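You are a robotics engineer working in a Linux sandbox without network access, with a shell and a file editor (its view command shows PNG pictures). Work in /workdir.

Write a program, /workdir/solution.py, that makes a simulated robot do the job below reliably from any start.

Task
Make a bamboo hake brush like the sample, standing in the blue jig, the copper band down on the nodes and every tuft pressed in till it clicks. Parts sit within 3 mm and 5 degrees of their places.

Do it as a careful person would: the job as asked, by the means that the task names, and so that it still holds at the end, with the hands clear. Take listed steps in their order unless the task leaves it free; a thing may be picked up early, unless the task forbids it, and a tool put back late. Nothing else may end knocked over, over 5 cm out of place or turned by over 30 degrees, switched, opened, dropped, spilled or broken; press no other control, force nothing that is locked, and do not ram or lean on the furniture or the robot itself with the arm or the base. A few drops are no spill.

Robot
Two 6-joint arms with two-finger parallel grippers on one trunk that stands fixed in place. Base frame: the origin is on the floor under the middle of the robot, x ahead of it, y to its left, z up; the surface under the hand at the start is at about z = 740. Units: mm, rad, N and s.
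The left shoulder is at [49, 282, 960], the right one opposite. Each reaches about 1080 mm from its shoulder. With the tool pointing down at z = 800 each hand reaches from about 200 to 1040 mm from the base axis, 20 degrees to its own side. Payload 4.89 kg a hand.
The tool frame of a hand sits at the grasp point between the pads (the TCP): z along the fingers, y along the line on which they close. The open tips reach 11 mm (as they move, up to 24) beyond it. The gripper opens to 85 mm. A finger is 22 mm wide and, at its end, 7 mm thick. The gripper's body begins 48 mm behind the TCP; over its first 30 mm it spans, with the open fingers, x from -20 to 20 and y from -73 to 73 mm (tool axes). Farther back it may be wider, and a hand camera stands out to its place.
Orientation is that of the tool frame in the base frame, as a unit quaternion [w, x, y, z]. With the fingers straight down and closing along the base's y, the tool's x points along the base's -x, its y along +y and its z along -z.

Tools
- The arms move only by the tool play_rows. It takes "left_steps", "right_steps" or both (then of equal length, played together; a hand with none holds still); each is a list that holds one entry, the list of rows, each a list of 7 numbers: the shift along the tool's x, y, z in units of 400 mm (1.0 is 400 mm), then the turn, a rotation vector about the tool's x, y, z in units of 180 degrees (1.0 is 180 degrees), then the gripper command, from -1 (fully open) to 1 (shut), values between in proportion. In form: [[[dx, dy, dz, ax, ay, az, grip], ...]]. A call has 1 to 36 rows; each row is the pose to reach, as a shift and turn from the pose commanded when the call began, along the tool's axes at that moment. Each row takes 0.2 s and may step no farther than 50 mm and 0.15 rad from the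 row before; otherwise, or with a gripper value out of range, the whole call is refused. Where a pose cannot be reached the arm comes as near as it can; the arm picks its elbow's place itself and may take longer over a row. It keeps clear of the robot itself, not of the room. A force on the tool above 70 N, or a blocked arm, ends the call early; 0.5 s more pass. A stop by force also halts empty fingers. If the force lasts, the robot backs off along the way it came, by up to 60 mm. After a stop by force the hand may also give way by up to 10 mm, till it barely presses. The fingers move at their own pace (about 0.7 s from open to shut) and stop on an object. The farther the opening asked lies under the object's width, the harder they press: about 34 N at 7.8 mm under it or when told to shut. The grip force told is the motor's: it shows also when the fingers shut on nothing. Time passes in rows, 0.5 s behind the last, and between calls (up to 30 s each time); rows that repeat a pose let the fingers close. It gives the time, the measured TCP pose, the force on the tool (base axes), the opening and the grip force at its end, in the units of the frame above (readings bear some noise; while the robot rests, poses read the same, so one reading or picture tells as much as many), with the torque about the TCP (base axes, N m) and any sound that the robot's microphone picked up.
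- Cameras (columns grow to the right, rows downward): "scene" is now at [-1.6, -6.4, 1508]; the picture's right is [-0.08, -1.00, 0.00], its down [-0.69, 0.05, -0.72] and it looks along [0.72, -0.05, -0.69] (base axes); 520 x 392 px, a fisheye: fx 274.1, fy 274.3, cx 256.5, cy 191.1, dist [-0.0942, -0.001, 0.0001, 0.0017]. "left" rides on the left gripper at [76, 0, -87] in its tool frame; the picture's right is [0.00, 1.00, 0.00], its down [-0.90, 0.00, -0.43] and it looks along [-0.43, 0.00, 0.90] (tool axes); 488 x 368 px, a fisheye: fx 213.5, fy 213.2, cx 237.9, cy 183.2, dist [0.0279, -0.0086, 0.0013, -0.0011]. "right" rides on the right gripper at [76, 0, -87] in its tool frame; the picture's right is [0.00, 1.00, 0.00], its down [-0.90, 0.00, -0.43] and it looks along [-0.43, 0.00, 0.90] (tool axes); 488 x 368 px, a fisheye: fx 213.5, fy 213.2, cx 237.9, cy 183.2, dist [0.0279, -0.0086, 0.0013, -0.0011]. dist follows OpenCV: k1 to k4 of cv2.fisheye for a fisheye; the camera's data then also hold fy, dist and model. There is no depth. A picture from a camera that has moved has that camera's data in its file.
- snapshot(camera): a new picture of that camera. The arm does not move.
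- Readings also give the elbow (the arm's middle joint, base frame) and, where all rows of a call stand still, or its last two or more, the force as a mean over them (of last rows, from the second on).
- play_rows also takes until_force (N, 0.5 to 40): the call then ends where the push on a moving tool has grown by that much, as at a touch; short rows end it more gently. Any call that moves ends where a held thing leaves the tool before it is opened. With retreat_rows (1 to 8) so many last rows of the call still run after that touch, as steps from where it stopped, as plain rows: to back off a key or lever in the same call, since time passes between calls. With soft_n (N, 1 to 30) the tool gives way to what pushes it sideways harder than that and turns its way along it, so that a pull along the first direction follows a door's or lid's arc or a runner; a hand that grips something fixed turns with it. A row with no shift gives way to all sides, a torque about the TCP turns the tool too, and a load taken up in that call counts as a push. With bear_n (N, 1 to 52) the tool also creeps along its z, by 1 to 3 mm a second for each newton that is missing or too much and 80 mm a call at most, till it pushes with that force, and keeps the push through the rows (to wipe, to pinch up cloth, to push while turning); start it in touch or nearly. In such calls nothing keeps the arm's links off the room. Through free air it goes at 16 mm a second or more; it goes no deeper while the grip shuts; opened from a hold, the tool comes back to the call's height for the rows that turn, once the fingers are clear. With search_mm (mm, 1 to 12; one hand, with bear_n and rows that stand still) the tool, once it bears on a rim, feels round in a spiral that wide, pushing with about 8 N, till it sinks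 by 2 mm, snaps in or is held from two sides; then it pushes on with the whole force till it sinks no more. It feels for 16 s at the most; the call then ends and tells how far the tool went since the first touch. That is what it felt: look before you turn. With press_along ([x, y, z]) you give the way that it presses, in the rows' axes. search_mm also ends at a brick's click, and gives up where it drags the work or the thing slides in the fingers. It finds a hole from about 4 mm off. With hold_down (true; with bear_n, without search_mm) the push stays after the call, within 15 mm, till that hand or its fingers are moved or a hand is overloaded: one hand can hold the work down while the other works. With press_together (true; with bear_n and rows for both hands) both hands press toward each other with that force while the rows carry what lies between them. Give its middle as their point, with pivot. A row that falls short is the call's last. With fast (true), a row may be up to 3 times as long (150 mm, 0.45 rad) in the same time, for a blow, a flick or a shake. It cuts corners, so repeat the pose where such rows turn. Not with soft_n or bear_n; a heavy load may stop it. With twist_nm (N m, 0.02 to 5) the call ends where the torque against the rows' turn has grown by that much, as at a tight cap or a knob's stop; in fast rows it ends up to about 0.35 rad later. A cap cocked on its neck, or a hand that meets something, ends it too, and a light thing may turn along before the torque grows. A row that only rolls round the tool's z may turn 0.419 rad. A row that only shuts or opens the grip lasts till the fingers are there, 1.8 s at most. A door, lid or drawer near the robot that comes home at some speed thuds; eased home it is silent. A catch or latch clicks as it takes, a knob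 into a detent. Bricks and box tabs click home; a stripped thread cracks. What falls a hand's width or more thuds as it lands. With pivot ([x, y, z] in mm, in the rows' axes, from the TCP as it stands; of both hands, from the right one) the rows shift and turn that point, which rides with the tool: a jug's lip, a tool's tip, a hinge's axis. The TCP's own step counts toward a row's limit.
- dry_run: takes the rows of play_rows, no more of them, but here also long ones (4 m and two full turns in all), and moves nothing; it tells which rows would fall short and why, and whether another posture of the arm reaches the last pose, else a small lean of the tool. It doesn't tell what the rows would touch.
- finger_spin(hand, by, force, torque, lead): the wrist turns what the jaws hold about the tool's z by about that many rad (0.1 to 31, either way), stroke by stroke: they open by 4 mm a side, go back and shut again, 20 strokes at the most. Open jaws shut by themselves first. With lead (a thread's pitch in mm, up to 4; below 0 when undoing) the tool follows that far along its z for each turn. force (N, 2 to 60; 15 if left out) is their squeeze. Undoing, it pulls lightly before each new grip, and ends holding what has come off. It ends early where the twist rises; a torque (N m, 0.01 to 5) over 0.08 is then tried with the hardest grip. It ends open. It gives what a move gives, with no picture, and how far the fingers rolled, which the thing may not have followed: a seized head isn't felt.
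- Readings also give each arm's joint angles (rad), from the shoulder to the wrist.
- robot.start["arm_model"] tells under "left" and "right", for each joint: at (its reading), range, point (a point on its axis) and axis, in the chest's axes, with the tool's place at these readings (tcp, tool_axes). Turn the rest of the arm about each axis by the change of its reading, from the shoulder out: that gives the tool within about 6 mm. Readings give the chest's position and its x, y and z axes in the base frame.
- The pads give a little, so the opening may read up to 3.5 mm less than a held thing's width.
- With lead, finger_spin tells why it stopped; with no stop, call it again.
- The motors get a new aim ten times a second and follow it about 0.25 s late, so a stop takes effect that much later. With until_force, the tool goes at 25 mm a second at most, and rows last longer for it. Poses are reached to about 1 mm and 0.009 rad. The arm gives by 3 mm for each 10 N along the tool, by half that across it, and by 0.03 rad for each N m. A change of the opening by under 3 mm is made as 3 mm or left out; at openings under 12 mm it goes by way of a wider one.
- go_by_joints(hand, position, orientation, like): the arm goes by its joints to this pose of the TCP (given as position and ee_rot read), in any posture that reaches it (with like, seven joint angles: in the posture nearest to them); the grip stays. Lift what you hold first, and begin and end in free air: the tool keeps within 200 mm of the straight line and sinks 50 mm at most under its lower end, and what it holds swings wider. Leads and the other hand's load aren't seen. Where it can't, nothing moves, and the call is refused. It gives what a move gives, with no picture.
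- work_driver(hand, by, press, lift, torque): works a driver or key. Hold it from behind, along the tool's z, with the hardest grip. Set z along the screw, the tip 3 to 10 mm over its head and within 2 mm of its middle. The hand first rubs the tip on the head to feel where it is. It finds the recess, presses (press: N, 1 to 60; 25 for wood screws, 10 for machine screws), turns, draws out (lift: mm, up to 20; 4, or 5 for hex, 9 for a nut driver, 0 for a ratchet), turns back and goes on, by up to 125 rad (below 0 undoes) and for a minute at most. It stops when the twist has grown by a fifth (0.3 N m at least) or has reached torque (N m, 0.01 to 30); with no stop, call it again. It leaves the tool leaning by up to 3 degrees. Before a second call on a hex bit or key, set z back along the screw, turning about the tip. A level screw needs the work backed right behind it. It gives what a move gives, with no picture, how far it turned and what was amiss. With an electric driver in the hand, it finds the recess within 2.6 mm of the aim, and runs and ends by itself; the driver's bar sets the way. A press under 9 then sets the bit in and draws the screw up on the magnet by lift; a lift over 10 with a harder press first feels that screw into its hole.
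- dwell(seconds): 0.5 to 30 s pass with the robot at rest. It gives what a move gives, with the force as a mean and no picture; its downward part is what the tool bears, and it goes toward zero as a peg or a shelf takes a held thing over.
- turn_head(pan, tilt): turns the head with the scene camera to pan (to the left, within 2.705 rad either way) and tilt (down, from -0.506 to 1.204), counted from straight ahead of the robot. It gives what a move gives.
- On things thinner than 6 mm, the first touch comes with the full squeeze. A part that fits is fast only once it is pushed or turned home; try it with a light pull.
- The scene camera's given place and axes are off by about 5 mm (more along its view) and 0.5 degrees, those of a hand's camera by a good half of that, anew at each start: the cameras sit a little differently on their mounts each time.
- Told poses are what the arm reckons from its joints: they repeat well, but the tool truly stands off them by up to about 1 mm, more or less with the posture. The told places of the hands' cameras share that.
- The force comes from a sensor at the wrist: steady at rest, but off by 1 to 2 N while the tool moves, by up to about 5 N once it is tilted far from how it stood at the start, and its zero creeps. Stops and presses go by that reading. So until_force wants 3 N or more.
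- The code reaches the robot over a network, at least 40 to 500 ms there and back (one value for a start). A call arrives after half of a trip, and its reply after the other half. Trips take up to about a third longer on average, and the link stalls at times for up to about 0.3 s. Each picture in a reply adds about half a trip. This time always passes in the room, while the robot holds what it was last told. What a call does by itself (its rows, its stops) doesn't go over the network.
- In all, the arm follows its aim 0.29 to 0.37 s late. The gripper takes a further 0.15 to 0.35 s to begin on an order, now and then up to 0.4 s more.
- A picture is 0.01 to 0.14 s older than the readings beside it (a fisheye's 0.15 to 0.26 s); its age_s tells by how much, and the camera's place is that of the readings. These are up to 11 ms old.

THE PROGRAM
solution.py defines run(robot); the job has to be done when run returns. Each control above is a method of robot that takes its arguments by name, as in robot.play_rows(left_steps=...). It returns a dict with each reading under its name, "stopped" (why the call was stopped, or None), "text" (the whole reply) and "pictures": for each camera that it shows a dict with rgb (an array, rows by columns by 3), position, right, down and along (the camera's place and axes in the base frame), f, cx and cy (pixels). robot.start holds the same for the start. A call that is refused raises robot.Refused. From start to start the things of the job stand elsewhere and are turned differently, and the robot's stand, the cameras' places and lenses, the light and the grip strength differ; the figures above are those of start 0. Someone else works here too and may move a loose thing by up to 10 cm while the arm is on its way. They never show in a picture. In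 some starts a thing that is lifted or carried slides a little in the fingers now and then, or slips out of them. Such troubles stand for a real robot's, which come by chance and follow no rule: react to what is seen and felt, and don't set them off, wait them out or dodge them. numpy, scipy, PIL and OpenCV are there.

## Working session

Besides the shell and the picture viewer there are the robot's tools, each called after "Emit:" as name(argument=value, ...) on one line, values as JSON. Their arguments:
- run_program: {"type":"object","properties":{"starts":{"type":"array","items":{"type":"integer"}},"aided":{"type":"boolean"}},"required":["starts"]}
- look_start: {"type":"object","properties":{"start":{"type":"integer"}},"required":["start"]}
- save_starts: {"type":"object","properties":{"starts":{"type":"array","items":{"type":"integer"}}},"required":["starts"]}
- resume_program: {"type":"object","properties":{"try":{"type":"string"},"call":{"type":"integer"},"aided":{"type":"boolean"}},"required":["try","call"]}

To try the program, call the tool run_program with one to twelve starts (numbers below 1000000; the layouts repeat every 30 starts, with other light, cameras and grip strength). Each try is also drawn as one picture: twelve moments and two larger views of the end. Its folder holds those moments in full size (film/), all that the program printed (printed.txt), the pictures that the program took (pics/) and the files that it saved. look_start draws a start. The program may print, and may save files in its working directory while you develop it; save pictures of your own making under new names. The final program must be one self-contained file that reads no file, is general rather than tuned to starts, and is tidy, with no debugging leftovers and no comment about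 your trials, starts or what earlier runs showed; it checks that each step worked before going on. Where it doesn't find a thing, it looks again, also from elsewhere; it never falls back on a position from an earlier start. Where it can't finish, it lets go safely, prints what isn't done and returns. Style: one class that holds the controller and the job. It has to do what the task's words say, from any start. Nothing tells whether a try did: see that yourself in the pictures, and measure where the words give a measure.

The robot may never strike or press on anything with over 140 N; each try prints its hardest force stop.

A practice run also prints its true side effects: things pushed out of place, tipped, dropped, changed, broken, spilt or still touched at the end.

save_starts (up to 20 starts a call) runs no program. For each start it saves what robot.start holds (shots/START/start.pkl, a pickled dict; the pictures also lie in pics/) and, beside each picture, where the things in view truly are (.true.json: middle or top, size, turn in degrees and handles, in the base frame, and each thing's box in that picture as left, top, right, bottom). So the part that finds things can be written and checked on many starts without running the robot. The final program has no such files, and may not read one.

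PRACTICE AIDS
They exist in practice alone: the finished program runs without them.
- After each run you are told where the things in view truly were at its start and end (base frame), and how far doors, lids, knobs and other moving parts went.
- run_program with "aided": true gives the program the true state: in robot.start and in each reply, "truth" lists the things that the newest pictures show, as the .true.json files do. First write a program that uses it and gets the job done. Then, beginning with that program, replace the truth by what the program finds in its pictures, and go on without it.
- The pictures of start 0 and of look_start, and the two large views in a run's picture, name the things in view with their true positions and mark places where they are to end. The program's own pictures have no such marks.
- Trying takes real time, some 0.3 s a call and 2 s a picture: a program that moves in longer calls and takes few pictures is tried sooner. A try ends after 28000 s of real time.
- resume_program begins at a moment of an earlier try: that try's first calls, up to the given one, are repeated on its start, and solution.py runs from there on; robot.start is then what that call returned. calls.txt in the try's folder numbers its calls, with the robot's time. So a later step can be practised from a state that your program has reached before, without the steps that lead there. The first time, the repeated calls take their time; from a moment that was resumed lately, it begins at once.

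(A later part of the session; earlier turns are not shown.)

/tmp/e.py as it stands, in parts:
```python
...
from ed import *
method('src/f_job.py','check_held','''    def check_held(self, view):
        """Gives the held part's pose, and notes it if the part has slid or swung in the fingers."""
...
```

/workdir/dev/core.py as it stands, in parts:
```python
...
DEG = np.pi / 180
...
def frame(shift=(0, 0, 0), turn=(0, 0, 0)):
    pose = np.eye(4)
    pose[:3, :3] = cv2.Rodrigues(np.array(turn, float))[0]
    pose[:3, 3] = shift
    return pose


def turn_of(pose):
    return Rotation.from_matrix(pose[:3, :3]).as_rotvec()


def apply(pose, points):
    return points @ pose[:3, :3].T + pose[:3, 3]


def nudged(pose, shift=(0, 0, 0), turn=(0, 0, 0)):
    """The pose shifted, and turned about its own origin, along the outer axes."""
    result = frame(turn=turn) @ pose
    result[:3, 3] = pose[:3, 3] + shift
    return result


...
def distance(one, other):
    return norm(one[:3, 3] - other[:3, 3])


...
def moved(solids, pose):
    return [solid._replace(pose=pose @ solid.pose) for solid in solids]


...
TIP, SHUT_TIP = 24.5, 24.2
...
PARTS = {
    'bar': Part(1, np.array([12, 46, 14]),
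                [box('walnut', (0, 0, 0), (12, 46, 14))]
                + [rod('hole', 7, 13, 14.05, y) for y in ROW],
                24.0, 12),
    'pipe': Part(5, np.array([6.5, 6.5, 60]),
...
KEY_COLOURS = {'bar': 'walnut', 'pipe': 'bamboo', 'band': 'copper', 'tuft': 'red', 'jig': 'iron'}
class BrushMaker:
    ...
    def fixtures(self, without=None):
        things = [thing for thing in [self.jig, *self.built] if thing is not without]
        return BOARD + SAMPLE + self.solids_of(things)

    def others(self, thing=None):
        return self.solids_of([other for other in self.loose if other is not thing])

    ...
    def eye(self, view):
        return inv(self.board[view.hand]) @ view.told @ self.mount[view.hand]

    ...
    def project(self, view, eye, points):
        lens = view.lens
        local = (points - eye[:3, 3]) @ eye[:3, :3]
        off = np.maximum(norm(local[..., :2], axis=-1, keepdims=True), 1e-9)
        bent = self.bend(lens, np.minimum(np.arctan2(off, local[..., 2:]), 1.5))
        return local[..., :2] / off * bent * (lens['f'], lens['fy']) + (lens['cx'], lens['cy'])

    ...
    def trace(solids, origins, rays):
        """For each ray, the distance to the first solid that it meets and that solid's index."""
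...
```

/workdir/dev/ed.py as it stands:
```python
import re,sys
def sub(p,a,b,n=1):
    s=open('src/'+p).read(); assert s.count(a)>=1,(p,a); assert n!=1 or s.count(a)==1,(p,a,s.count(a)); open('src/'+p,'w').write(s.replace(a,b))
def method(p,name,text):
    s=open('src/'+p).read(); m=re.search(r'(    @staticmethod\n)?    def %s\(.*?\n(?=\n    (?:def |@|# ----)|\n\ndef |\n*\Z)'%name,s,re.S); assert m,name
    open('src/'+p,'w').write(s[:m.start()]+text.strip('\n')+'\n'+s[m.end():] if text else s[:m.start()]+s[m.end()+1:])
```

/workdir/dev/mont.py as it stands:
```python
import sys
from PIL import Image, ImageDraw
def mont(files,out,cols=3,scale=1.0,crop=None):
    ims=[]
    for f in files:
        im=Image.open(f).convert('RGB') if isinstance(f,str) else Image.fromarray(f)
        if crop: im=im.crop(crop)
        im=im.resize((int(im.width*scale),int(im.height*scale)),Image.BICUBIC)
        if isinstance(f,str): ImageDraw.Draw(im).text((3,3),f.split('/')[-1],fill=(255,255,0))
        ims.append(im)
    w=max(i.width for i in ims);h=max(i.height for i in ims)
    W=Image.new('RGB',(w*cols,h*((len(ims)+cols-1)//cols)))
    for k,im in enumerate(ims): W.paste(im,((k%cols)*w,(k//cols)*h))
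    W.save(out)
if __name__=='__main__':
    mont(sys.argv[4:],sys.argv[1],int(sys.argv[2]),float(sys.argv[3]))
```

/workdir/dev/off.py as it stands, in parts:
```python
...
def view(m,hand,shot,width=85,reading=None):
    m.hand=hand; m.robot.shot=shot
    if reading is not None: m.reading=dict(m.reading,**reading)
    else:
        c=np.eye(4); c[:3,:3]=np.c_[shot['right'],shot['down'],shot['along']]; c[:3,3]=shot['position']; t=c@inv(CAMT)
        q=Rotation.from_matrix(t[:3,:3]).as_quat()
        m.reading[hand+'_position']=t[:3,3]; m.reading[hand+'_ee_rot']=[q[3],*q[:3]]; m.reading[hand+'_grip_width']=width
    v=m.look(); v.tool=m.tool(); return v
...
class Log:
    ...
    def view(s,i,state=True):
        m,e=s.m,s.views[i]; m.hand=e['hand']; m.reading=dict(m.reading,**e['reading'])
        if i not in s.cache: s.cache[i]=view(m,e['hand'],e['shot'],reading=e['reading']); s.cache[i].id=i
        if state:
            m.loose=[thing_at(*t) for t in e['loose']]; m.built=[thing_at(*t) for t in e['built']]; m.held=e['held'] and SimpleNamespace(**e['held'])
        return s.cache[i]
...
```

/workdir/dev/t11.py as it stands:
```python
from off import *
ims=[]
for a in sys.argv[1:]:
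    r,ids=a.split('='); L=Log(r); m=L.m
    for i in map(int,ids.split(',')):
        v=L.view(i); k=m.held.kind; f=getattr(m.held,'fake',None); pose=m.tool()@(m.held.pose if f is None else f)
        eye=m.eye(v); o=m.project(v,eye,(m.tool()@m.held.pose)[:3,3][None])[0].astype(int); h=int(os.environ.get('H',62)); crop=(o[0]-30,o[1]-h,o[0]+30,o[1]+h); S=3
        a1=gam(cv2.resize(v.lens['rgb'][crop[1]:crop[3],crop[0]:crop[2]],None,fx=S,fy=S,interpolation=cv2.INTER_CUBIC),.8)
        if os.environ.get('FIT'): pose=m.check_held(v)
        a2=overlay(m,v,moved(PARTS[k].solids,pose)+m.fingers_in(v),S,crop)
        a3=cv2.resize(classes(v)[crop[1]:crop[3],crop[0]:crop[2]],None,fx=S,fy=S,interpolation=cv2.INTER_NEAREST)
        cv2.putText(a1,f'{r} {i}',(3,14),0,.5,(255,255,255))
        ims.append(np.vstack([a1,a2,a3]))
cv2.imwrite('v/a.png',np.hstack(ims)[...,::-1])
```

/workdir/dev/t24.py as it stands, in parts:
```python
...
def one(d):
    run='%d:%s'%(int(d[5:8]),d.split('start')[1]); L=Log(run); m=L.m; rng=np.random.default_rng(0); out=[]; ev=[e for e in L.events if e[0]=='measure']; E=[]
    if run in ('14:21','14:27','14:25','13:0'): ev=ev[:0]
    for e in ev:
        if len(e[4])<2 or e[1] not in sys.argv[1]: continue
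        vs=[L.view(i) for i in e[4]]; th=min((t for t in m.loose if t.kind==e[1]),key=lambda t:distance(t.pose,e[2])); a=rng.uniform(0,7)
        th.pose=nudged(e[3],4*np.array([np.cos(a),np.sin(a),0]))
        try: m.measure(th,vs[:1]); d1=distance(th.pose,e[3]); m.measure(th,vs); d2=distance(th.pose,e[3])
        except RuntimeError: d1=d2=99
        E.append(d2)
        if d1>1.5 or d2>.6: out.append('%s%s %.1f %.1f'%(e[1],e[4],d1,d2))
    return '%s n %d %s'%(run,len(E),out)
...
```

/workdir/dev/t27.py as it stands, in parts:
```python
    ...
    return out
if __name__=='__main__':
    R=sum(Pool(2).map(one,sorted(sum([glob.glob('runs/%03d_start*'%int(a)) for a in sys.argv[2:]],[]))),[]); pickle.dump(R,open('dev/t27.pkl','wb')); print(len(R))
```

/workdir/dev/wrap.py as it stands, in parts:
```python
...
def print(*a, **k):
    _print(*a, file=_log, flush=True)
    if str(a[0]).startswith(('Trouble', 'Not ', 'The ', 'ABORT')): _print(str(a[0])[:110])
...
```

```bash
cd /workdir; export OMP_NUM_THREADS=1 OPENBLAS_NUM_THREADS=1; sed -i "s#'src/f_job.py'#'f_job.py'#" /tmp/e.py; python3 /tmp/e.py && N=12 python3 dev/t8.py barbandpipetuft 13 14
```

```text
bar firm 13 med [-0.1  -0.07  0.05  0.05] mad [0.43 0.24 0.05 0.06] p90 [0.84 0.57 0.09 0.12] bad 1 cpu 0.18
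    13:4 15 dz 0.0 sw 0.0 [ 2.07 -0.15  0.05] 3.3 [ 2.76  1.9   0.03  0.05  0.78  0.58  1.31 -0.21]
bar slid 14 med [-0.78  0.23  0.61 -0.25] mad [0.98 0.37 1.71 0.53] p90 [2.24 0.55 6.12 5.6 ] bad 4 cpu 0.16
    14:25 46 dz -0.5 sw -8.0 [-0.53 -0.27 -3.85] -5.9 [12.18  4.66  0.05  0.04 -1.32 -3.8  -1.35 -3.61]
    14:27 48 dz 6.5 sw -5.8 [ 2.46  0.08 -6.42] 5.8 [ 0.48  1.81  0.23  0.23 -1.61  5.93 -1.74  6.46]
    14:29 15 dz 2.0 sw -3.9 [ 3.72 -0.37 -6.28] -5.0 [ 6.45  8.35  0.12  0.09 -1.83 -4.29 -1.31 -3.26]
    14:29 19 dz 5.8 sw -2.7 [ 1.74 -0.08 -5.75] 2.7 [ 2.43  1.63  0.17  0.18 -0.95  5.93 -1.43  6.17]
pipe firm 52 med [ 0.01  0.06 -0.    0.  ] mad [0.05 0.09 0.01 0.02] p90 [0.09 0.22 0.04 0.04] bad 4 cpu 0.12
    13:11 25 dz 0.0 sw 0.0 [ 4.22 -0.45  2.44] 2.6 [4.88 1.88 0.02 0.   1.77 3.96 1.45 2.51]
    13:4 30 dz 0.0 sw 0.0 [-1.61  0.06  3.83] -0.9 [ 0.16  5.07  0.01  0.01 -0.4   3.98 -0.7   3.83]
    13:4 36 dz 0.0 sw 0.0 [-7.7  -0.09 -1.55] -4.3 [ 7.53  0.3   0.04  0.01 -3.2  -0.24 -3.2  -1.38]
    13:5 28 dz 0.0 sw 0.0 [-2.61  0.23 -2.16] -1.5 [ 3.18  1.96  0.   -0.   -1.39 -2.02 -0.99 -2.14]
pipe slid 33 med [-0.41 -0.13  1.    0.09] mad [0.72 0.18 2.66 0.59] p90 [1.75 0.37 4.67 1.06] bad 20 cpu 0.11
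    13:13 25 dz 13.4 sw 7.0 [ 1.79 -0.51  3.16] 1.0 [17.49 15.98  0.31  0.34  5.66 17.78  5.53 16.7 ]
    14:17 20 dz 2.2 sw 0.1 [-1.51 -0.18  0.14] -0.8 [ 0.42  3.52  0.06  0.07 -0.6   1.98 -0.46  2.34]
    14:17 23 dz 10.4 sw 9.4 [-0.73  0.01  3.53] 1.0 [20.89 13.71  0.53  0.51  7.43 15.35  7.05 14.11]
    14:17 27 dz 13.5 sw -9.6 [ 1.61 -0.15 -4.74] -0.7 [12.64 18.51  0.59  0.56 -7.64  7.5  -6.71  8.91]
    14:20 20 dz 11.5 sw 10.2 [-0.91 -0.25  3.94] 0.8 [21.41 13.64  0.59  0.57  7.88 17.32  7.18 15.58]
    14:20 27 dz 7.4 sw -2.5 [ 0.25 -0.37 -2.77] -0.3 [ 2.69  7.43  0.18  0.19 -2.    4.   -1.77  4.62]
    14:20 34 dz 6.7 sw 4.9 [-1.22 -0.12  2.75] -0.3 [10.44  9.46  0.2   0.18  2.56 10.    3.31  9.41]
    14:22 21 dz 3.3 sw 10.2 [-1.16 -0.36  5.67] 0.1 [18.9   6.98  0.17  0.18  7.75  9.4   6.93  8.96]
    14:22 29 dz 11.9 sw 7.3 [-0.34 -0.36  4.33] 0.8 [17.43 15.65  0.44  0.45  5.92 17.42  5.38 16.37]
    14:23 19 dz 7.7 sw 7.2 [-0.72 -0.09  3.5 ] 0.6 [15.68 10.29  0.43  0.42  5.61 13.77  5.04 11.27]
    14:23 23 dz 5.9 sw -4.8 [-0.6  -0.27 -2.69] -0.7 [ 7.62  7.44  0.36  0.35 -4.59  3.74 -3.76  3.23]
    14:23 27 dz 8.0 sw -4.9 [-0.04  0.27 -3.12] -0.8 [ 7.35  9.63  0.34  0.33 -4.2   5.79 -3.95  4.98]
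band firm 10 med [ 0.03 -0.15  0.01 -0.01] mad [0.28 0.29 0.02 0.02] p90 [0.65 0.41 0.24 0.18] bad 0 cpu 0.11
band slid 7 med [-0.11  0.03 -0.05 -0.21] mad [0.89 0.32 0.88 0.6 ] p90 [1.5  0.53 1.74 1.72] bad 1 cpu 0.09
    14:28 40 dz 3.1 sw 5.5 [ 1.89 -0.35 -1.89] 2.8 [7.5  3.43 0.17 0.19 1.4  0.88 1.43 1.13]
tuft firm 56 med [ 0.03  0.03 -0.03 -0.01] mad [0.09 0.09 0.04 0.09] p90 [1.81 0.35 2.34 3.19] bad 12 cpu 0.16
    13:0 20 dz 0.0 sw 0.0 [ 2.46 -0.22 -2.07] 6.7 [ 1.34  9.76   inf   inf  0.01 -5.3   0.33 -3.97]
    13:11 38 dz 0.0 sw 0.0 [-1.77  0.43 -1.2 ] -2.7 [ 2.83  0.99  0.31  0.33 -0.24 -2.02 -0.63 -1.17]
    13:12 15 dz 0.0 sw -0.0 [0.03 0.52 2.67] 16.4 [ 2.81  2.68  0.06  0.06  3.58 -4.32  3.17 -3.56]
    13:12 18 dz 0.0 sw 0.0 [ 1.53  0.55 -1.56] 3.2 [ 0.74  3.37  0.07 -0.12  0.74 -1.93  0.82 -2.72]
    13:15 38 dz 0.0 sw 0.0 [ 2.4   0.29 -3.01] 3.8 [ 1.02  5.03  0.1   0.07  0.37 -2.01  0.77 -2.96]
    13:15 47 dz 0.0 sw 0.0 [ 2.1   0.37 -2.5 ] 3.6 [ 1.08  4.55  0.16  0.17  0.49 -2.01  0.58 -2.45]
    13:4 55 dz 0.0 sw 0.0 [ 1.68 -0.1  -2.1 ] 2.7 [ 0.66  3.25  0.08  0.05  0.45 -2.06  0.53 -2.07]
    13:5 44 dz 0.0 sw 0.0 [ 1.82 -0.02 -3.63] 2.7 [ 0.15  4.96  0.13  0.14  0.49 -4.03  0.68 -3.61]
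    13:6 18 dz 0.0 sw -0.0 [ 0.33 -0.24  3.63] 0.4 [2.47 4.36 0.26 0.25 0.3  3.85 0.24 3.79]
    13:9 42 dz 0.0 sw 0.0 [ 1.86 -0.05 -2.23] 3.2 [ 0.72  3.79  0.07  0.04  0.63 -1.97  0.5  -2.19]
    13:9 51 dz 0.0 sw 0.0 [ 1.8  -0.09 -1.96] 3.0 [ 0.83  3.38  0.04  0.01  0.76 -1.99  0.5  -1.93]
    14:23 56 dz 0.0 sw 0.0 [ 2.11  0.07 -2.05] 3.8 [ 1.17  4.02  0.07  0.06  0.62 -2.01  0.5  -2.  ]
tuft slid 36 med [ 0.36  0.   -0.86  0.64] mad [0.79 0.21 1.23 1.44] p90 [2.9  0.46 4.29 4.41] bad 17 cpu 0.16
    14:17 44 dz 5.0 sw 9.6 [0.66 0.03 0.56] 3.0 [12.45  3.46  1.27  1.25  2.3   5.64  2.29  5.82]
    14:17 52 dz 17.3 sw -0.7 [ 2.   -0.41 -1.36] 2.7 [11.21 17.02  1.72  1.72  0.23 16.    0.22 15.95]
    14:17 59 dz 14.2 sw -9.3 [ 1.97 -0.11 -4.1 ] -1.1 [ 0.6  15.79  1.    0.93 -1.4   9.95 -1.78 10.21]
    14:20 46 dz 13.4 sw -10.6 [ 4.7  -0.5  -5.33] 4.2 [ 0.85 11.47  0.63  0.59 -1.2   7.89 -1.13  7.84]
    14:20 58 dz 10.1 sw -6.3 [ 4.13 -0.15 -3.81] 5.1 [ 3.11  7.58  0.79  0.76  0.02  5.99 -0.22  6.13]
    14:21 19 dz 9.7 sw -0.6 [-0.8 -0.1 -3.5] -1.0 [ 2.77  7.24  0.85  0.78  0.14  5.99 -0.31  6.21]
    14:21 22 dz 5.7 sw 8.5 [-1.55  0.34  1.61] -0.9 [9.73 5.85 1.2  1.23 2.08 5.83 1.5  7.29]
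    14:22 49 dz 9.6 sw 3.0 [ 1.79  0.54 -2.06] 4.2 [9.82 6.69 1.17 1.16 1.34 7.95 1.23 7.68]
    14:22 61 dz 7.2 sw 7.7 [ 1.58  0.01 -1.28] 3.4 [11.55  4.06  1.37  1.34  1.56  7.82  1.89  6.18]
    14:23 48 dz 9.6 sw -7.8 [-0.12  0.03 -2.78] -2.5 [ 2.96 12.22  0.43  0.31 -1.72  7.83 -1.99  7.  ]
    14:23 52 dz 17.2 sw -10.2 [ 3.32  0.07 -4.72] -0.4 [ 0.8  18.89  1.35  1.28 -1.84 11.86 -1.67 12.46]
    14:24 56 dz 11.9 sw 2.0 [-2.17  0.35 -0.15] -2.5 [ 6.94 13.63  1.94  1.69  0.22 11.98 -0.13 11.71]/workdir/dev/core.py:1193: RuntimeWarning: divide by zero encountered in scalar divide
  self.slide = np.r_[norm(seen - due, axis=1), (verdict(rough)[0] - verdict(expected)[0]) / verdict(rough)[2], (verdict(pose)[0] - verdict(expected)[0]) / verdict(rough)[2], (inv(tool) @ rough - self.held.pose)[[0, 2], 3], (inv(tool) @ pose - self.held.pose)[[0, 2], 3]]
```

```bash
cd /workdir; export OMP_NUM_THREADS=1 OPENBLAS_NUM_THREADS=1; FIT=1 H=75 python3 dev/t11.py 13:11=25,38 13:4=36,15 13:5=28 13:6=18 13:12=15 13:0=20 14:17=27
```

```text
/workdir/dev/core.py:1193: RuntimeWarning: divide by zero encountered in scalar divide
  self.slide = np.r_[norm(seen - due, axis=1), (verdict(rough)[0] - verdict(expected)[0]) / verdict(rough)[2], (verdict(pose)[0] - verdict(expected)[0]) / verdict(rough)[2], (inv(tool) @ rough - self.held.pose)[[0, 2], 3], (inv(tool) @ pose - self.held.pose)[[0, 2], 3]]
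```

View /workdir/v/a.png

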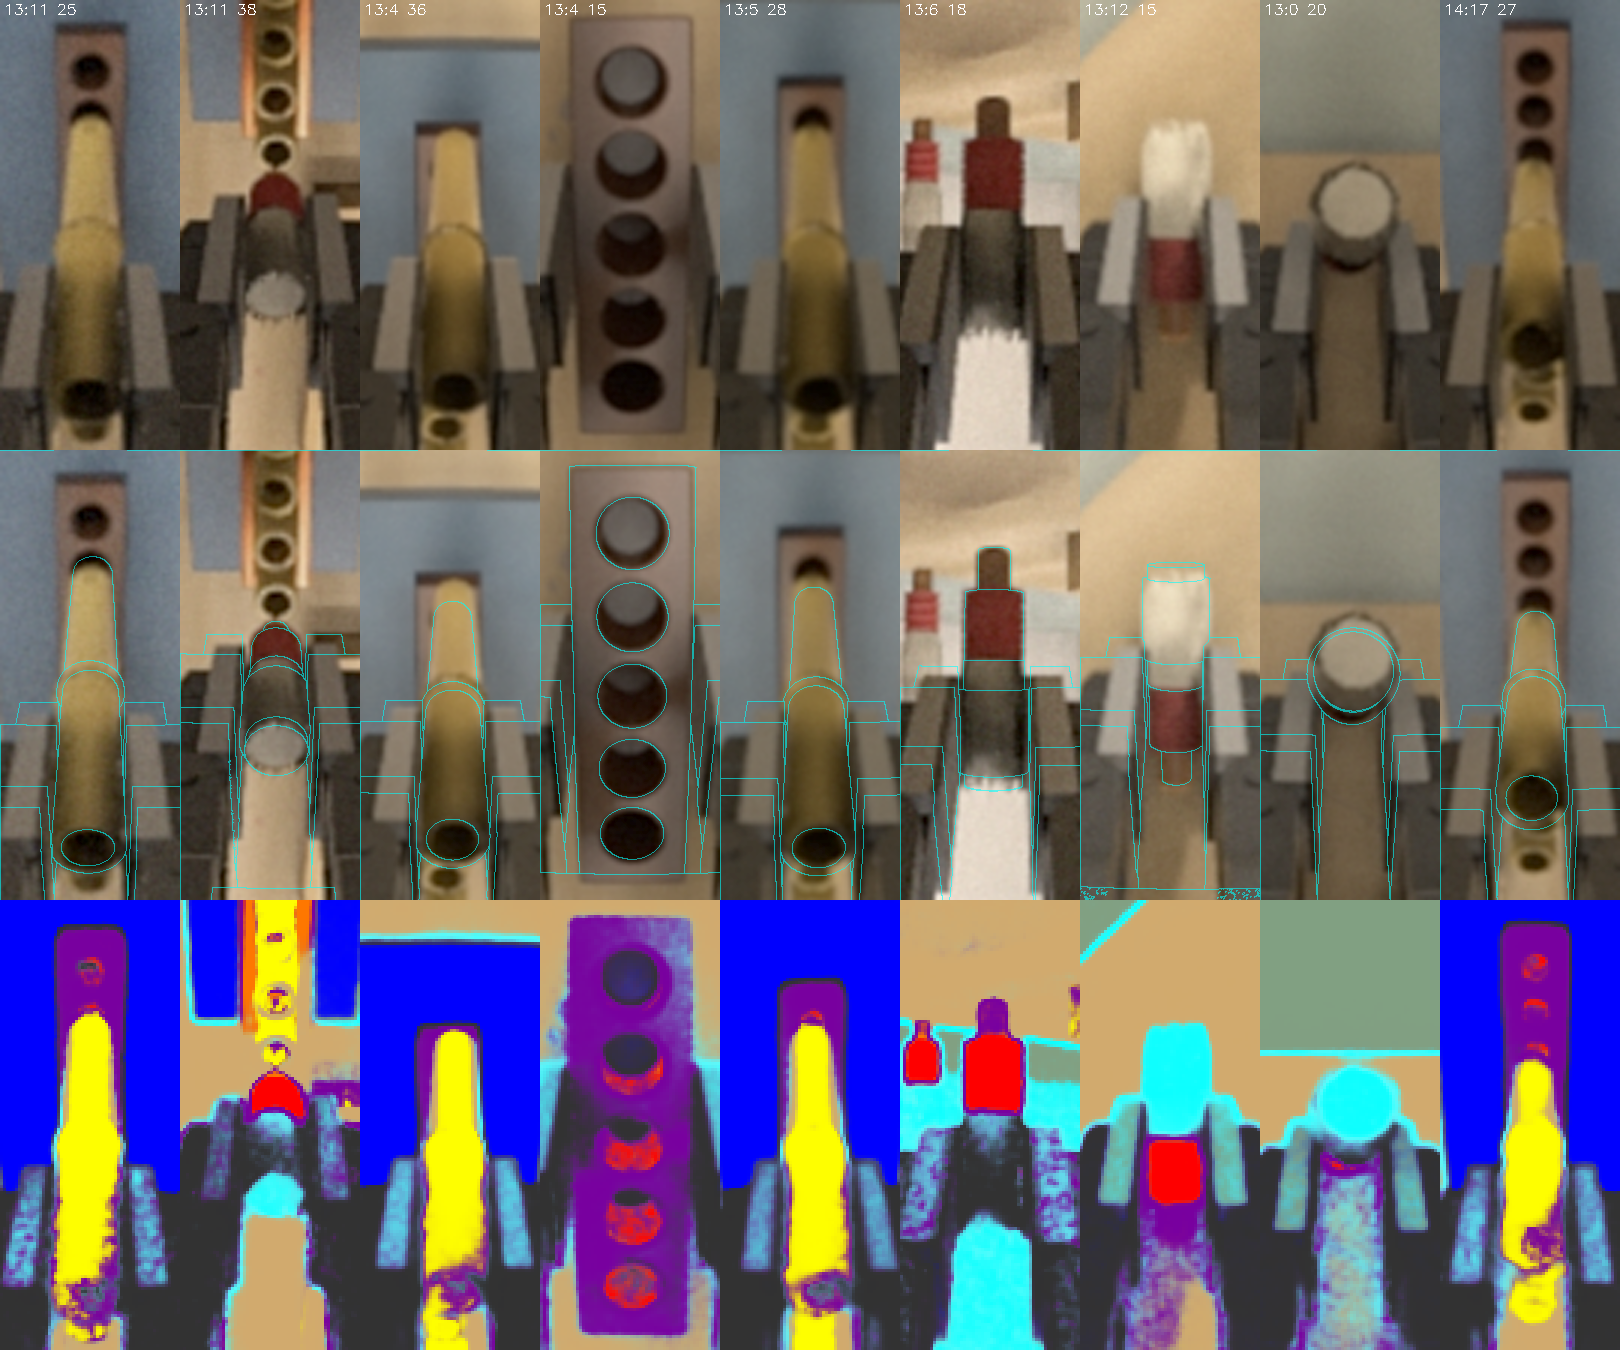

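```bash
cd /workdir; export OMP_NUM_THREADS=1 OPENBLAS_NUM_THREADS=1; cat > dev/t30.py <<'E'
from off import *
from multiprocessing import Pool
DZ=np.arange(-4,23,.5); SW=np.arange(-16,16.1,.5)
def one(d):
    run='%d:%s'%(int(d[5:8]),d.split('start')[1]); L=Log(run); m=L.m; last=None; out=[]
    for e in L.views:
        if e['by']!='hover': last=None; continue
        if last: continue
        last=1
        if (run=='14:25' and e['id']>60) or (run=='13:13' and e['id']>25): continue
        v=L.view(e['id']); p0=m.held.pose.copy(); k=m.held.kind; f=getattr(m.held,'fake',None); slid=f is not None
        if run=='13:13' and e['id']==25: f=nudged(p0,(4.8,0,13.4),(0,7*DEG,0)); slid=True
        if f is None: f=p0
        tool=m.tool(); eye=m.eye(v)
        if abs(tool[2,0])>.1 and slid: continue
        def pose(dz,sw): return tool@frame((0,0,TIP-10))@frame(turn=(0,sw*DEG,0))@frame((0,0,dz+10-TIP))@p0
        a,b=m.project(v,eye,apply(tool,np.array([[0,0,-5],[0,0,115.]])))
        rows=np.arange(70,289,.5); px=np.c_[a[0]+(b[0]-a[0])*(rows-a[1])/(b[1]-a[1]),rows]
        rays=m.rays(v,eye,px); o=eye[:3,3]
        def samp(im): return np.mean([map_coordinates(im,(px+(dx,0)).T[::-1],order=1) for dx in (-2,-1,0,1,2)],0)
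        ch={n:samp(c) for n,c in v.chance.items()}; rgb=np.stack([samp(v.image[...,c]) for c in range(3)],-1)
        idx=np.array([[m.trace(moved(PARTS[k].solids,pose(a,b)),o,rays)[1] for b in SW] for a in DZ],np.int8)
        sw=turn_of(f@inv(p0))[1]/DEG; dz=min(np.arange(-3,20,.2),key=lambda a:distance(pose(a,sw),tool@f))
        ar=m.fixtures()+m.others(); bi=m.trace(ar,o,rays)[1]
        out.append(dict(run=run,id=e['id'],k=k,slid=slid,dz=dz,sw=sw,ch=ch,rgb=rgb,light=samp(v.light),idx=idx,back=[ar[i].face for i in bi],up=abs(p0[2,2])>.98 and abs(tool[2,0])<.1))
    return out
if __name__=='__main__':
    R=sum(Pool(2).map(one,sorted(sum([glob.glob('runs/%03d_start*'%int(a)) for a in sys.argv[1:]],[]))),[]); pickle.dump(R,open('dev/t30.pkl','wb')); print(len(R))
E
time python3 dev/t30.py 13 14
cat > dev/t31.py <<'E'
from off import *
R=pickle.load(open('dev/t30.pkl','rb')); DZ=np.arange(-4,23,.5); SW=np.arange(-16,16.1,.5)
def colour(x,hole=1):
    k=x['k']; S=PARTS[k].solids; idx=x['idx']; key=np.array([s.face==KEY_COLOURS[k] for s in S]+[False])[idx]; hol=np.array([s.face=='hole' for s in S]+[False])[idx]
    c=x['ch'][KEY_COLOURS[k]]; ref=np.median(x['light'][c>.6]) if (c>.6).any() else 0
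    return (key*(2*c-1)).sum(-1)/2+hole*(hol*np.clip(2*(ref-x['light'])-.5,-1,1)).sum(-1)/2
def crisp(x,pw=.5):
    k=x['k']; S=PARTS[k].solids; idx=x['idx']; L=np.log(x['rgb']+8); g=np.zeros(len(L)); g[2:-2]=norm(L[4:]-L[:-4],axis=1)
    names=sorted({s.face for s in S}); f=np.array([names.index(s.face) for s in S]+[-1])[idx]
    return ((f[...,1:]!=f[...,:-1])*((g[1:]+g[:-1])/2)**pw).sum(-1)
def rep(name,fn,kinds=('bar','band','pipe','tuft'),N=0):
    for k in kinds:
        r=[x for x in R if x['k']==k and (x['up'] or k in('bar','band'))]; E=[]; G=[]
        for x in r:
            s=fn(x); i,j=np.unravel_index(s.argmax(),s.shape); E.append((DZ[i]-x['dz'],SW[j]-x['sw'])); G.append(s.max()-s[6:11,31:34].max())
        E=np.array(E); G=np.array(G); sl=np.array([x['slid'] for x in r]); big=np.array([x['dz']>4 or abs(x['sw'])>2.5 for x in r])
        print(name,k,len(r),'med',np.median(E,0),'p50',np.percentile(abs(E),50,axis=0),'p90',np.percentile(abs(E),90,axis=0),'max',abs(E).max(0),'| gain firm',np.sort(G[~sl])[-3:],'big',np.sort(G[big])[:4])
        for x,e,g in list(zip(r,E,G)):
            if N and (abs(e[0])>N): print('     ',x['run'],x['id'],'%.1f %.1f'%(x['dz'],x['sw']),e,'%.1f'%g)
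if __name__=='__main__':
    rep('colour',colour); rep('nohole',lambda x:colour(x,0),('bar','pipe')); rep('crisp',crisp)
    for w in (3,10): rep('both%d'%w,lambda x:colour(x)+w*crisp(x))
E
python3 dev/t31.py
```

```text
218
colour bar 25 med [0.4  0.62] p50 [0.5  0.65] p90 [1.18 1.5 ] max [1.4 2. ] | gain firm [0.92 1.46 2.31] big [19.39 30.22 37.5  42.98]
colour band 16 med [-0.25 -0.48] p50 [0.95 0.5 ] p90 [1.9 1.5] max [3.5 1.5] | gain firm [0.54 0.8  2.99] big [ 4.4  16.9  18.1  19.14]
colour pipe 85 med [0.5 0. ] p50 [1.2 0.5] p90 [2.06 0.99] max [6.3  1.62] | gain firm [1.54 1.58 1.86] big [4.03 5.48 7.26 8.8 ]
colour tuft 85 med [-1.4  1.5] p50 [1.4 1.5] p90 [2.7 4.3] max [5.1  7.67] | gain firm [0.75 1.23 1.61] big [0.05 1.21 2.09 2.23]
nohole bar 25 med [0.6  0.62] p50 [0.8 1. ] p90 [1.86 2.5 ] max [3.7  3.82] | gain firm [1.17 1.28 1.77] big [13.11 18.19 18.39 19.46]
nohole pipe 85 med [0.5 0. ] p50 [1.5 0.5] p90 [2.88 1.25] max [18.4   4.96] | gain firm [1.48 2.14 2.39] big [3.21 4.53 4.99 5.78]
crisp bar 25 med [-0.    0.97] p50 [0.5 1. ] p90 [1.3  1.78] max [1.5 2.5] | gain firm [0.31 0.44 0.61] big [2.84 3.8  3.95 4.63]
crisp band 16 med [6.25 4.98] p50 [6.25 8.86] p90 [18.3  15.98] max [21.1 16. ] | gain firm [1.08 1.24 1.29] big [1.23 1.3  1.55 2.07]
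crisp pipe 85 med [0.5 4. ] p50 [1. 4.] p90 [ 6.26 13.5 ] max [17.6  17.86] | gain firm [0.52 0.59 0.73] big [0.77 0.83 0.84 1.04]
crisp tuft 85 med [1.   5.67] p50 [ 5.2 10.5] p90 [21.   16.15] max [22.5  24.16] | gain firm [1.23 1.25 1.43] big [1.07 1.17 1.21 1.26]
both3 bar 25 med [-0.    0.97] p50 [0.5  0.97] p90 [1.  1.5] max [1.5 2. ] | gain firm [1.71 2.73 4.44] big [34.28 44.77 51.63 54.82]
both3 band 16 med [-0.  -0.5] p50 [0.7 0.5] p90 [1.9 1.5] max [2.5 2. ] | gain firm [0.84 1.69 2.39] big [ 7.06 21.38 21.67 24.8 ]
both3 pipe 85 med [-0.  0.] p50 [0.5 0.3] p90 [1.42 0.63] max [3.2 1.5] | gain firm [0.65 1.29 1.34] big [ 5.67  6.64 11.96 12.6 ]
both3 tuft 85 med [ 0.2  -0.79] p50 [1.   1.26] p90 [3.  4.5] max [ 4. 16.] | gain firm [2.55 2.88 3.3 ] big [2.59 5.02 5.24 6.15]
both10 bar 25 med [-0.  1.] p50 [0.5 1. ] p90 [1.  1.5] max [1.5 2. ] | gain firm [3.72 3.91 8.98] big [58.62 79.19 82.45 84.07]
both10 band 16 med [-0.   -0.48] p50 [0.95 1.03] p90 [3.2 2.5] max [18. 16.] | gain firm [2.47 3.47 3.8 ] big [15.55 31.   32.45 38.01]
both10 pipe 85 med [-0.    0.46] p50 [0.5 0.5] p90 [1. 1.] max [1.9  2.78] | gain firm [1.   1.95 3.1 ] big [ 9.96 12.56 14.26 21.54]
both10 tuft 85 med [-0.3  -0.34] p50 [1.5 2.5] p90 [ 4. 16.] max [12.2  21.82] | gain firm [ 8.13  8.54 11.63] big [10.14 13.59 14.23 15.64]
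real	1m9.463s
user	2m8.807s
sys	0m1.179s
```

```bash
cd /workdir; export OMP_NUM_THREADS=1 OPENBLAS_NUM_THREADS=1; cat > dev/t32.py <<'E'
from t31 import *
def gen(x,wh,wt,th=.5,key=.5):
    k=x['k']; S=PARTS[k].solids; idx=x['idx']; T=np.zeros((len(S)+1,len(x['light'])))
    for i,s in enumerate(S):
        if s.face=='red': T[i]=2*(x['ch']['red']-key)
        if s.face=='hair': T[i]=wh*2*(x['ch']['hair']+x['ch']['hand']-th)
        if s.face=='tip': T[i]=wt*2*(x['ch']['hair']-th)
    return T[idx,np.arange(idx.shape[-1])].sum(-1)/2
for key in(.5,.35,.25):
  for wh,wt in((0,0),(0,.5),(0,1),(.3,.3),(.5,1),(1,1)):
    rep('k%.2f h%.1f t%.1f'%(key,wh,wt),lambda x:gen(x,wh,wt,key=key),('tuft',))
E
python3 dev/t32.py
```

```text
k0.50 h0.0 t0.0 tuft 85 med [-1.4  1.5] p50 [1.4 1.5] p90 [2.7 4.3] max [5.1  7.67] | gain firm [0.75 1.23 1.61] big [0.05 1.21 2.09 2.23]
k0.50 h0.0 t0.5 tuft 85 med [-0.  -0.5] p50 [1.1  1.93] p90 [3.84 5.89] max [22. 15.] | gain firm [2.56 4.54 6.69] big [3.37 3.99 4.58 5.63]
k0.50 h0.0 t1.0 tuft 85 med [ 0.5 -1. ] p50 [1.5 2. ] p90 [4.  6.5] max [22. 15.] | gain firm [10.71 11.2  15.07] big [3.27 4.51 5.09 5.84]
k0.50 h0.3 t0.3 tuft 85 med [-2.  4.] p50 [2. 4.] p90 [4.36 7.99] max [ 8.2  12.82] | gain firm [3.48 5.04 6.97] big [0.35 0.68 2.   4.48]
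k0.50 h0.5 t1.0 tuft 85 med [-2.  3.] p50 [2.5 4. ] p90 [4.06 9.12] max [ 8.1 16. ] | gain firm [ 7.67 17.74 21.8 ] big [0.19 3.87 4.47 4.74]
k0.50 h1.0 t1.0 tuft 85 med [-3.5  6.5] p50 [3.5 6.5] p90 [ 7.98 15.8 ] max [18.6  26.22] | gain firm [13.6  24.53 28.6 ] big [2.06 2.95 4.48 6.22]
k0.35 h0.0 t0.0 tuft 85 med [-2.  3.] p50 [2. 3.] p90 [3.5 4.9] max [6.6  9.17] | gain firm [1.2  1.43 1.65] big [0.   0.91 1.4  1.42]
k0.35 h0.0 t0.5 tuft 85 med [-0.5   0.26] p50 [1. 2.] p90 [3.56 5.43] max [ 7.8 14. ] | gain firm [3.21 5.44 7.84] big [2.56 4.04 4.44 5.89]
k0.35 h0.0 t1.0 tuft 85 med [-0.   -0.53] p50 [1.5 2. ] p90 [4.   7.79] max [22. 16.] | gain firm [ 8.76 12.74 16.5 ] big [3.7  3.72 5.29 5.85]
k0.35 h0.3 t0.3 tuft 85 med [-2.9  5.5] p50 [2.9 5.5] p90 [ 5.5 10.1] max [16.1  21.83] | gain firm [4.08 6.18 8.26] big [0.   0.43 1.51 3.58]
k0.35 h0.5 t1.0 tuft 85 med [-3.   4.5] p50 [3.   4.78] p90 [ 5.2  11.82] max [16.1  21.83] | gain firm [ 8.83 19.39 23.3 ] big [0.   4.25 4.61 4.92]
k0.35 h1.0 t1.0 tuft 85 med [-3.5   7.23] p50 [3.5  7.23] p90 [ 7.98 16.  ] max [18.6  26.22] | gain firm [15.1  26.04 30.1 ] big [2.4  3.11 3.88 7.57]
k0.25 h0.0 t0.0 tuft 85 med [-2.   3.5] p50 [2.  3.5] p90 [4.18 6.33] max [7.6  9.17] | gain firm [1.5  1.63 1.75] big [0.   0.81 0.92 1.  ]
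k0.25 h0.0 t0.5 tuft 85 med [-0.5  0.5] p50 [1.5 2. ] p90 [3.96 7.2 ] max [ 7.8 15. ] | gain firm [3.61 6.1  8.74] big [2.06 3.64 4.83 5.96]
k0.25 h0.0 t1.0 tuft 85 med [-0.  -0.5] p50 [1.5 2. ] p90 [4.   7.79] max [22. 16.] | gain firm [ 7.46 13.84 17.5 ] big [3.2  4.02 5.49 5.85]
k0.25 h0.3 t0.3 tuft 85 med [-3.4  6.5] p50 [3.4 6.5] p90 [ 6.46 12.3 ] max [16.1  21.83] | gain firm [4.57 7.07 9.26] big [0.07 0.23 1.31 3.07]
k0.25 h0.5 t1.0 tuft 85 med [-3.  5.] p50 [3. 5.] p90 [ 6.32 14.8 ] max [16.1  21.83] | gain firm [ 9.83 20.49 24.3 ] big [0.51 4.32 5.33 5.35]
k0.25 h1.0 t1.0 tuft 85 med [-3.5  7.8] p50 [3.5 7.8] p90 [ 8.4 16. ] max [18.6  26.22] | gain firm [16.1  27.14 31.1 ] big [2.   3.48 3.97 7.45]
```

```bash
cd /workdir; export OMP_NUM_THREADS=1 OPENBLAS_NUM_THREADS=1; cat > dev/t32.py <<'E'
from t31 import *
def gen(x,key=.5,w=0,step=3):
    k=x['k']; S=PARTS[k].solids; idx=x['idx']; T=np.zeros((len(S)+1,len(x['light']))); c=x['ch'][KEY_COLOURS[k]]; ref=np.median(x['light'][c>.6]) if (c>.6).any() else 0
    for i,s in enumerate(S):
        if s.face==KEY_COLOURS[k]: T[i]=2*(c-key)
        if s.face=='hole': T[i]=np.clip(2*(ref-x['light'])-.5,-1,1)
    sc=T[idx,np.arange(idx.shape[-1])].sum(-1)/2
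    if w:
        l=x['light']; g=np.zeros(len(l)); g[step:-step]=l[2*step:]-l[:-2*step]; g=np.sign(g)*np.sqrt(abs(g))
        tip=np.array([s.face=='tip' for s in S]+[False])[idx]
        sc=sc+w*((tip[...,1:]&~tip[...,:-1])*g[1:]).sum(-1)
    return sc
for key in(.5,.65,.75,.85):
  for w in(0,2,4,8):
    rep('k%.2f w%.1f'%(key,w),lambda x:gen(x,key,w),('tuft',))
  rep('k%.2f'%key,lambda x:gen(x,key),('bar','band','pipe'))
E
python3 dev/t32.py
```

```text
k0.50 w0.0 tuft 85 med [-1.4  1.5] p50 [1.4 1.5] p90 [2.7 4.3] max [5.1  7.67] | gain firm [0.75 1.23 1.61] big [0.05 1.21 2.09 2.23]
k0.50 w2.0 tuft 85 med [ 0.6 -1. ] p50 [1.  1.5] p90 [2.34 2.5 ] max [4.5  7.67] | gain firm [1.08 1.33 1.84] big [1.11 2.61 3.39 3.41]
k0.50 w4.0 tuft 85 med [ 1.  -1.5] p50 [1. 2.] p90 [2.06 2.52] max [4.5 4. ] | gain firm [1.64 1.86 2.34] big [2.79 4.16 4.24 4.59]
k0.50 w8.0 tuft 85 med [ 1.   -1.94] p50 [1.1 2. ] p90 [3.48 4.3 ] max [ 9.1 16. ] | gain firm [5.02 5.34 6.84] big [5.1  5.1  5.99 6.17]
k0.50 bar 25 med [0.4  0.62] p50 [0.5  0.65] p90 [1.18 1.5 ] max [1.4 2. ] | gain firm [0.92 1.46 2.31] big [19.39 30.22 37.5  42.98]
k0.50 band 16 med [-0.25 -0.48] p50 [0.95 0.5 ] p90 [1.9 1.5] max [3.5 1.5] | gain firm [0.54 0.8  2.99] big [ 4.4  16.9  18.1  19.14]
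k0.50 pipe 85 med [0.5 0. ] p50 [1.2 0.5] p90 [2.06 0.99] max [6.3  1.62] | gain firm [1.54 1.58 1.86] big [4.03 5.48 7.26 8.8 ]
k0.65 w0.0 tuft 85 med [-0.6   0.55] p50 [1. 1.] p90 [2.3  2.58] max [3.6  6.67] | gain firm [0.45 1.23 1.76] big [0.2  1.54 2.99 3.18]
k0.65 w2.0 tuft 85 med [ 0.9 -1.5] p50 [1.   1.94] p90 [2.  2.5] max [4.5 4. ] | gain firm [0.86 1.48 2.14] big [1.56 3.06 4.29 4.37]
k0.65 w4.0 tuft 85 med [ 1. -2.] p50 [1. 2.] p90 [2.06 3.  ] max [4.5 4.5] | gain firm [1.71 1.76 2.64] big [3.24 4.61 4.99 5.16]
k0.65 w8.0 tuft 85 med [ 1. -2.] p50 [1.1  2.12] p90 [2.62 4.  ] max [ 9.1 15.5] | gain firm [3.53 3.84 5.49] big [6.18 6.3  6.33 6.62]
k0.65 bar 25 med [0.4 0.5] p50 [0.5  0.62] p90 [1.18 1.5 ] max [1.4 2. ] | gain firm [0.62 0.86 1.7 ] big [20.59 28.72 35.85 43.76]
k0.65 band 16 med [-0.  -0.5] p50 [0.95 0.69] p90 [2.7 1.5] max [15.5 14.5] | gain firm [0.84 0.95 3.29] big [ 4.55 16.45 16.55 18.09]
k0.65 pipe 85 med [ 1.  -0.2] p50 [1.3 0.5] p90 [2.5 1. ] max [3.3  1.94] | gain firm [2.27 2.44 2.96] big [ 2.83  7.58  9.78 10.15]
k0.75 w0.0 tuft 85 med [-0.5  0. ] p50 [1. 1.] p90 [2.3  2.54] max [3.6  4.67] | gain firm [0.59 1.3  1.86] big [0.3  1.94 3.59 3.88]
k0.75 w2.0 tuft 85 med [ 1. -2.] p50 [1. 2.] p90 [2. 3.] max [4.5 4.5] | gain firm [1.06 1.58 2.34] big [1.86 3.39 4.29 4.89]
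k0.75 w4.0 tuft 85 med [ 1. -2.] p50 [1.1 2. ] p90 [2.26 3.42] max [5.5 7.5] | gain firm [1.61 1.92 2.84] big [3.54 4.89 4.91 5.86]
k0.75 w8.0 tuft 85 med [ 1. -2.] p50 [1.1 2.2] p90 [2.56 3.81] max [ 9.1 15.5] | gain firm [2.84 3.63 4.59] big [6.08 6.92 7.1  7.13]
k0.75 bar 25 med [0.4 0.5] p50 [0.5 0.5] p90 [1.3 1.3] max [1.9  2.15] | gain firm [0.44 0.46 1.32] big [21.39 27.72 34.73 44.56]
k0.75 band 16 med [-0.   -0.54] p50 [0.75 0.87] p90 [7.95 6.5 ] max [15.5 14.5] | gain firm [1.21 2.48 4.28] big [ 4.65 15.35 16.5  17.39]
k0.75 pipe 85 med [ 1.3 -0.5] p50 [1.5 0.5] p90 [2.7  1.01] max [11.    1.94] | gain firm [2.77 2.94 3.49] big [ 2.09  8.98 11.05 11.57]
k0.85 w0.0 tuft 85 med [-0.  -0.5] p50 [1. 1.] p90 [2.   3.02] max [6.3 4.5] | gain firm [0.89 1.4  2.05] big [0.44 2.34 3.74 4.19]
k0.85 w2.0 tuft 85 med [ 1.   -2.11] p50 [1.   2.12] p90 [2.26 3.42] max [5.5 7.5] | gain firm [1.26 1.72 2.54] big [2.16 3.79 4.19 5.58]
k0.85 w4.0 tuft 85 med [ 1.   -2.22] p50 [1.1  2.24] p90 [2.5 3.5] max [6.  7.5] | gain firm [1.65 2.12 3.04] big [3.84 4.79 5.24 6.56]
k0.85 w8.0 tuft 85 med [ 1.   -2.22] p50 [1.1  2.24] p90 [2.56 3.51] max [11.5 12.5] | gain firm [3.23 3.73 3.73] big [5.98 7.22 7.9  7.93]
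k0.85 bar 25 med [0.4 0.5] p50 [0.5 0.5] p90 [1.3 1. ] max [1.9  2.15] | gain firm [0.31 0.32 1.02] big [22.19 26.72 33.53 45.36]
k0.85 band 16 med [ 0.5 -1.5] p50 [1.45 1.5 ] p90 [16.95 15.29] max [19. 16.] | gain firm [1.51 5.09 6.64] big [ 5.08 14.25 16.69 17.16]
k0.85 pipe 85 med [ 1.3 -1. ] p50 [1.5 1. ] p90 [3.56 3.18] max [12.8  7.5] | gain firm [3.27 3.44 3.99] big [ 2.14 10.71 10.77 12.05]
```

```bash
cd /workdir; grep -c "touch 17" runs/01[34]*/log.txt | tr '\n' ' '; echo; grep "touch 2[08]" runs/01[0-4]*/log.txt | cut -c1-150; echo; grep -h -B2 -A2 "touch 17" runs/014_start17/log.txt | cut -c1-170 | head -40; grep -h "!!SLID" runs/01[34]*/log.txt | cut -c1-120 | head -40
```

```text
runs/014_start17/log.txt:5 runs/014_start20/log.txt:5 runs/014_start21/log.txt:0 runs/014_start22/log.txt:4 runs/014_start23/log.txt:5 runs/014_start24/log.txt:5 runs/014_start25/log.txt:2 runs/014_start27/log.txt:0 runs/014_start28/log.txt:5 runs/014_start29/log.txt:5 
runs/014_start25/log.txt: 636.7 #306     touch 20 True tool [  0.95  11.72 202.2 ] F [-0.1 -0.1  1.8] None
runs/014_start25/log.txt: 639.9 #307     touch 28 True tool [  1.65  11.72 200.3 ] F [ 0.4 -1.1  2.2] None

 350.6 #150     !!SLID tuft [-0.67  0.56 -3.12] tilt 0 w 13.5 39.7 touch
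 350.6 #150     ['heard: snap']
 353.5 #150     touch 17 False tool [  0.96  29.98 179.9 ] F [ 0.5 -0.8 17.5]  | est-true [-0.3  0.2 -3.8] yaw 118.0 tilt 0
 356.7 #152   let go [  0.87  32.25 149.73] z[-0.   -0.01  1.  ] y90.1  | est-true [-0.3  0.2 -4.8] yaw 118.0 tilt 0 real 466
 356.7 #152 CHOOSE tuft [ -40.  -196.    31.5] z[0. 0. 1.] y90.0 right head 90 pitch -0 open 29.5 final cpu 0.2
--
 382.7 #164     touch 4 True tool [0.52 0.22 1.24] F [ 0.2 -0.3  1.6]  | est-true [-0.6  0.4 -0.8] yaw -90.0 tilt 0
 382.7 #165     ['heard: snap']
 385.4 #165     touch 17 True tool [  0.42  14.78 189.3 ] F [ 1.2 -0.2  2.1]  | est-true [-0.4  0.2  0. ] yaw -90.0 tilt 0
 388.6 #167   let go [  0.7   16.27 153.54] z[-0. -0.  1.] y89.8  | est-true [-0.4  1.2 -1. ] yaw -90.0 tilt 0 real 526
 388.6 #167 CHOOSE tuft [ -40.  -340.    31.5] z[0. 0. 1.] y90.0 right head 90 pitch -0 open 29.5 final cpu 0.1
--
 412.5 #177     touch 4 True tool [-0.    0.29  1.22] F [ 0.3 -0.4  1.8]  | est-true [-0.7  0.5 -0.8] yaw -90.0 tilt 1
 412.5 #178     ['heard: snap']
 415.1 #178     touch 17 True tool [  0.49  -1.52 195.2 ] F [ 0.5 -0.2  2.6]  | est-true [-0.9  0.5 -0.1] yaw -90.0 tilt 0
 418.4 #180   let go [  0.19  -0.43 153.41] z[ 0.   -0.02  1.  ] y90.0  | est-true [ 0.1  0.5 -1.1] yaw -90.0 tilt 0 real 577
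 418.4 #180 CHOOSE tuft [ -73.35 -389.1    24.5 ] z[0. 0. 1.] y90.0 right head 120 pitch -0 open 29.5 final cpu 0.1
--
 446.5 #192     touch 4 True tool [ 0.56 -0.28  1.  ] F [ 0.4 -0.3  2. ]  | est-true [-1.1  0.2 -1. ] yaw 70.0 tilt 1
 446.5 #193     ['heard: snap']
 449.2 #193     touch 17 True tool [  0.15 -18.22 184.6 ] F [ 0.9 -0.3  1.6]  | est-true [-0.9  0.4 -0.6] yaw 72.0 tilt 0
 452.5 #195   let go [  0.17 -16.47 152.9 ] z[-0. -0.  1.] y60.2  | est-true [ 0.1  0.4 -1.6] yaw 72.0 tilt 0 real 637
 452.5 #195 CHOOSE tuft [ -39.36 -403.26   24.5 ] z[0. 0. 1.] y90.0 right head 90 pitch -0 open 29.5 final cpu 0.1
--
 480.7 #207     touch 4 True tool [0.26 0.23 1.4 ] F [ 1.1 -0.3  1. ]  | est-true [-0.7  0.3 -0.6] yaw 25.0 tilt 0
 480.7 #208     ['heard: snap']
 483.4 #208     touch 17 True tool [ -0.08 -30.62 192.2 ] F [ 1.1 -0.1  1.6]  | est-true [-1.   0.5 -0.1] yaw 24.0 tilt 0
 486.6 #210   let go [  0.01 -32.43 153.39] z[-0.   -0.01  1.  ] y90.0  | est-true [-0.  -0.5 -1.1] yaw 24.0 tilt 0 real 694
The brush is made.
 299.8 #129     !!SLID band [-0.5  -2.31  0.55] tilt 9 w 22.9 40.1 
 350.6 #150     !!SLID tuft [-0.67  0.56 -3.12] tilt 0 w 13.5 39.7 touch
 354.1 #162     !!SLID tuft [-0.91 -0.65  1.19] tilt 3 w 14.4 35.4 
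 395.4 #182     !!SLID tuft [-0.24  0.4  -1.59] tilt 0 w 13.7 35.8 touch
 327.7 #149     !!SLID tuft [ 0.34  0.25 -2.89] tilt 0 w 13.7 25.8 touch
 358.4 #164     !!SLID tuft [ 0.34 -0.03 -2.58] tilt 0 w 14.0 26.6 touch
 449.9 #208     !!SLID tuft [-0.45 -1.05 -2.37] tilt 0 w 14.0 25.8 touch
  91.7 #44     !!SLID bar [0.  0.  2.5] tilt 1 w 23.9 26.6 touch
 266.6 #138     !!SLID tuft [-0.4  -1.09  1.3 ] tilt 0 w 13.7 26.4 
 274.0 #141     !!SLID tuft [-0.04  0.59 -2.3 ] tilt 0 w 13.7 26.9 touch
 301.4 #156     !!SLID tuft [ 0.9   0.73 -3.66] tilt 0 w 14.1 27.3 touch
 328.6 #171     !!SLID tuft [-0.42 -0.45 -2.37] tilt 0 w 13.7 27.4 touch
 357.9 #187     !!SLID tuft [ 0.45  0.22 -4.29] tilt 1 w 14.4 27.0 touch
 387.1 #203     !!SLID tuft [-0.35 -0.13 -3.99] tilt 1 w 14.1 27.2 touch
 291.4 #133     !!SLID bar [70.47 53.67 65.76] tilt 0 w 0.0 25.7 
 540.9 #258     !!SLID tuft [-0.07  0.22 -3.6 ] tilt 0 w 14.0 33.0 touch
 581.7 #278     !!SLID tuft [-3.4   0.38  0.82] tilt 7 w 14.0 33.0 
 622.8 #300     !!SLID tuft [ 0.41 -0.36 -5.47] tilt 21 w 14.0 32.6 touch
 716.6 #350     !!SLID tuft [ -6.41   0.07 -15.28] tilt 69 w 14.0 33.0 
 365.6 #179     !!SLID tuft [0.8  1.12 0.83] tilt 0 w 14.4 41.7 touch
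 393.9 #192     !!SLID tuft [ 0.02 -0.14 -2.72] tilt 0 w 14.0 39.0 touch
 412.5 #202     !!SLID tuft [ 0.58 -0.04  4.38] tilt 8 w 12.4 39.0 
```

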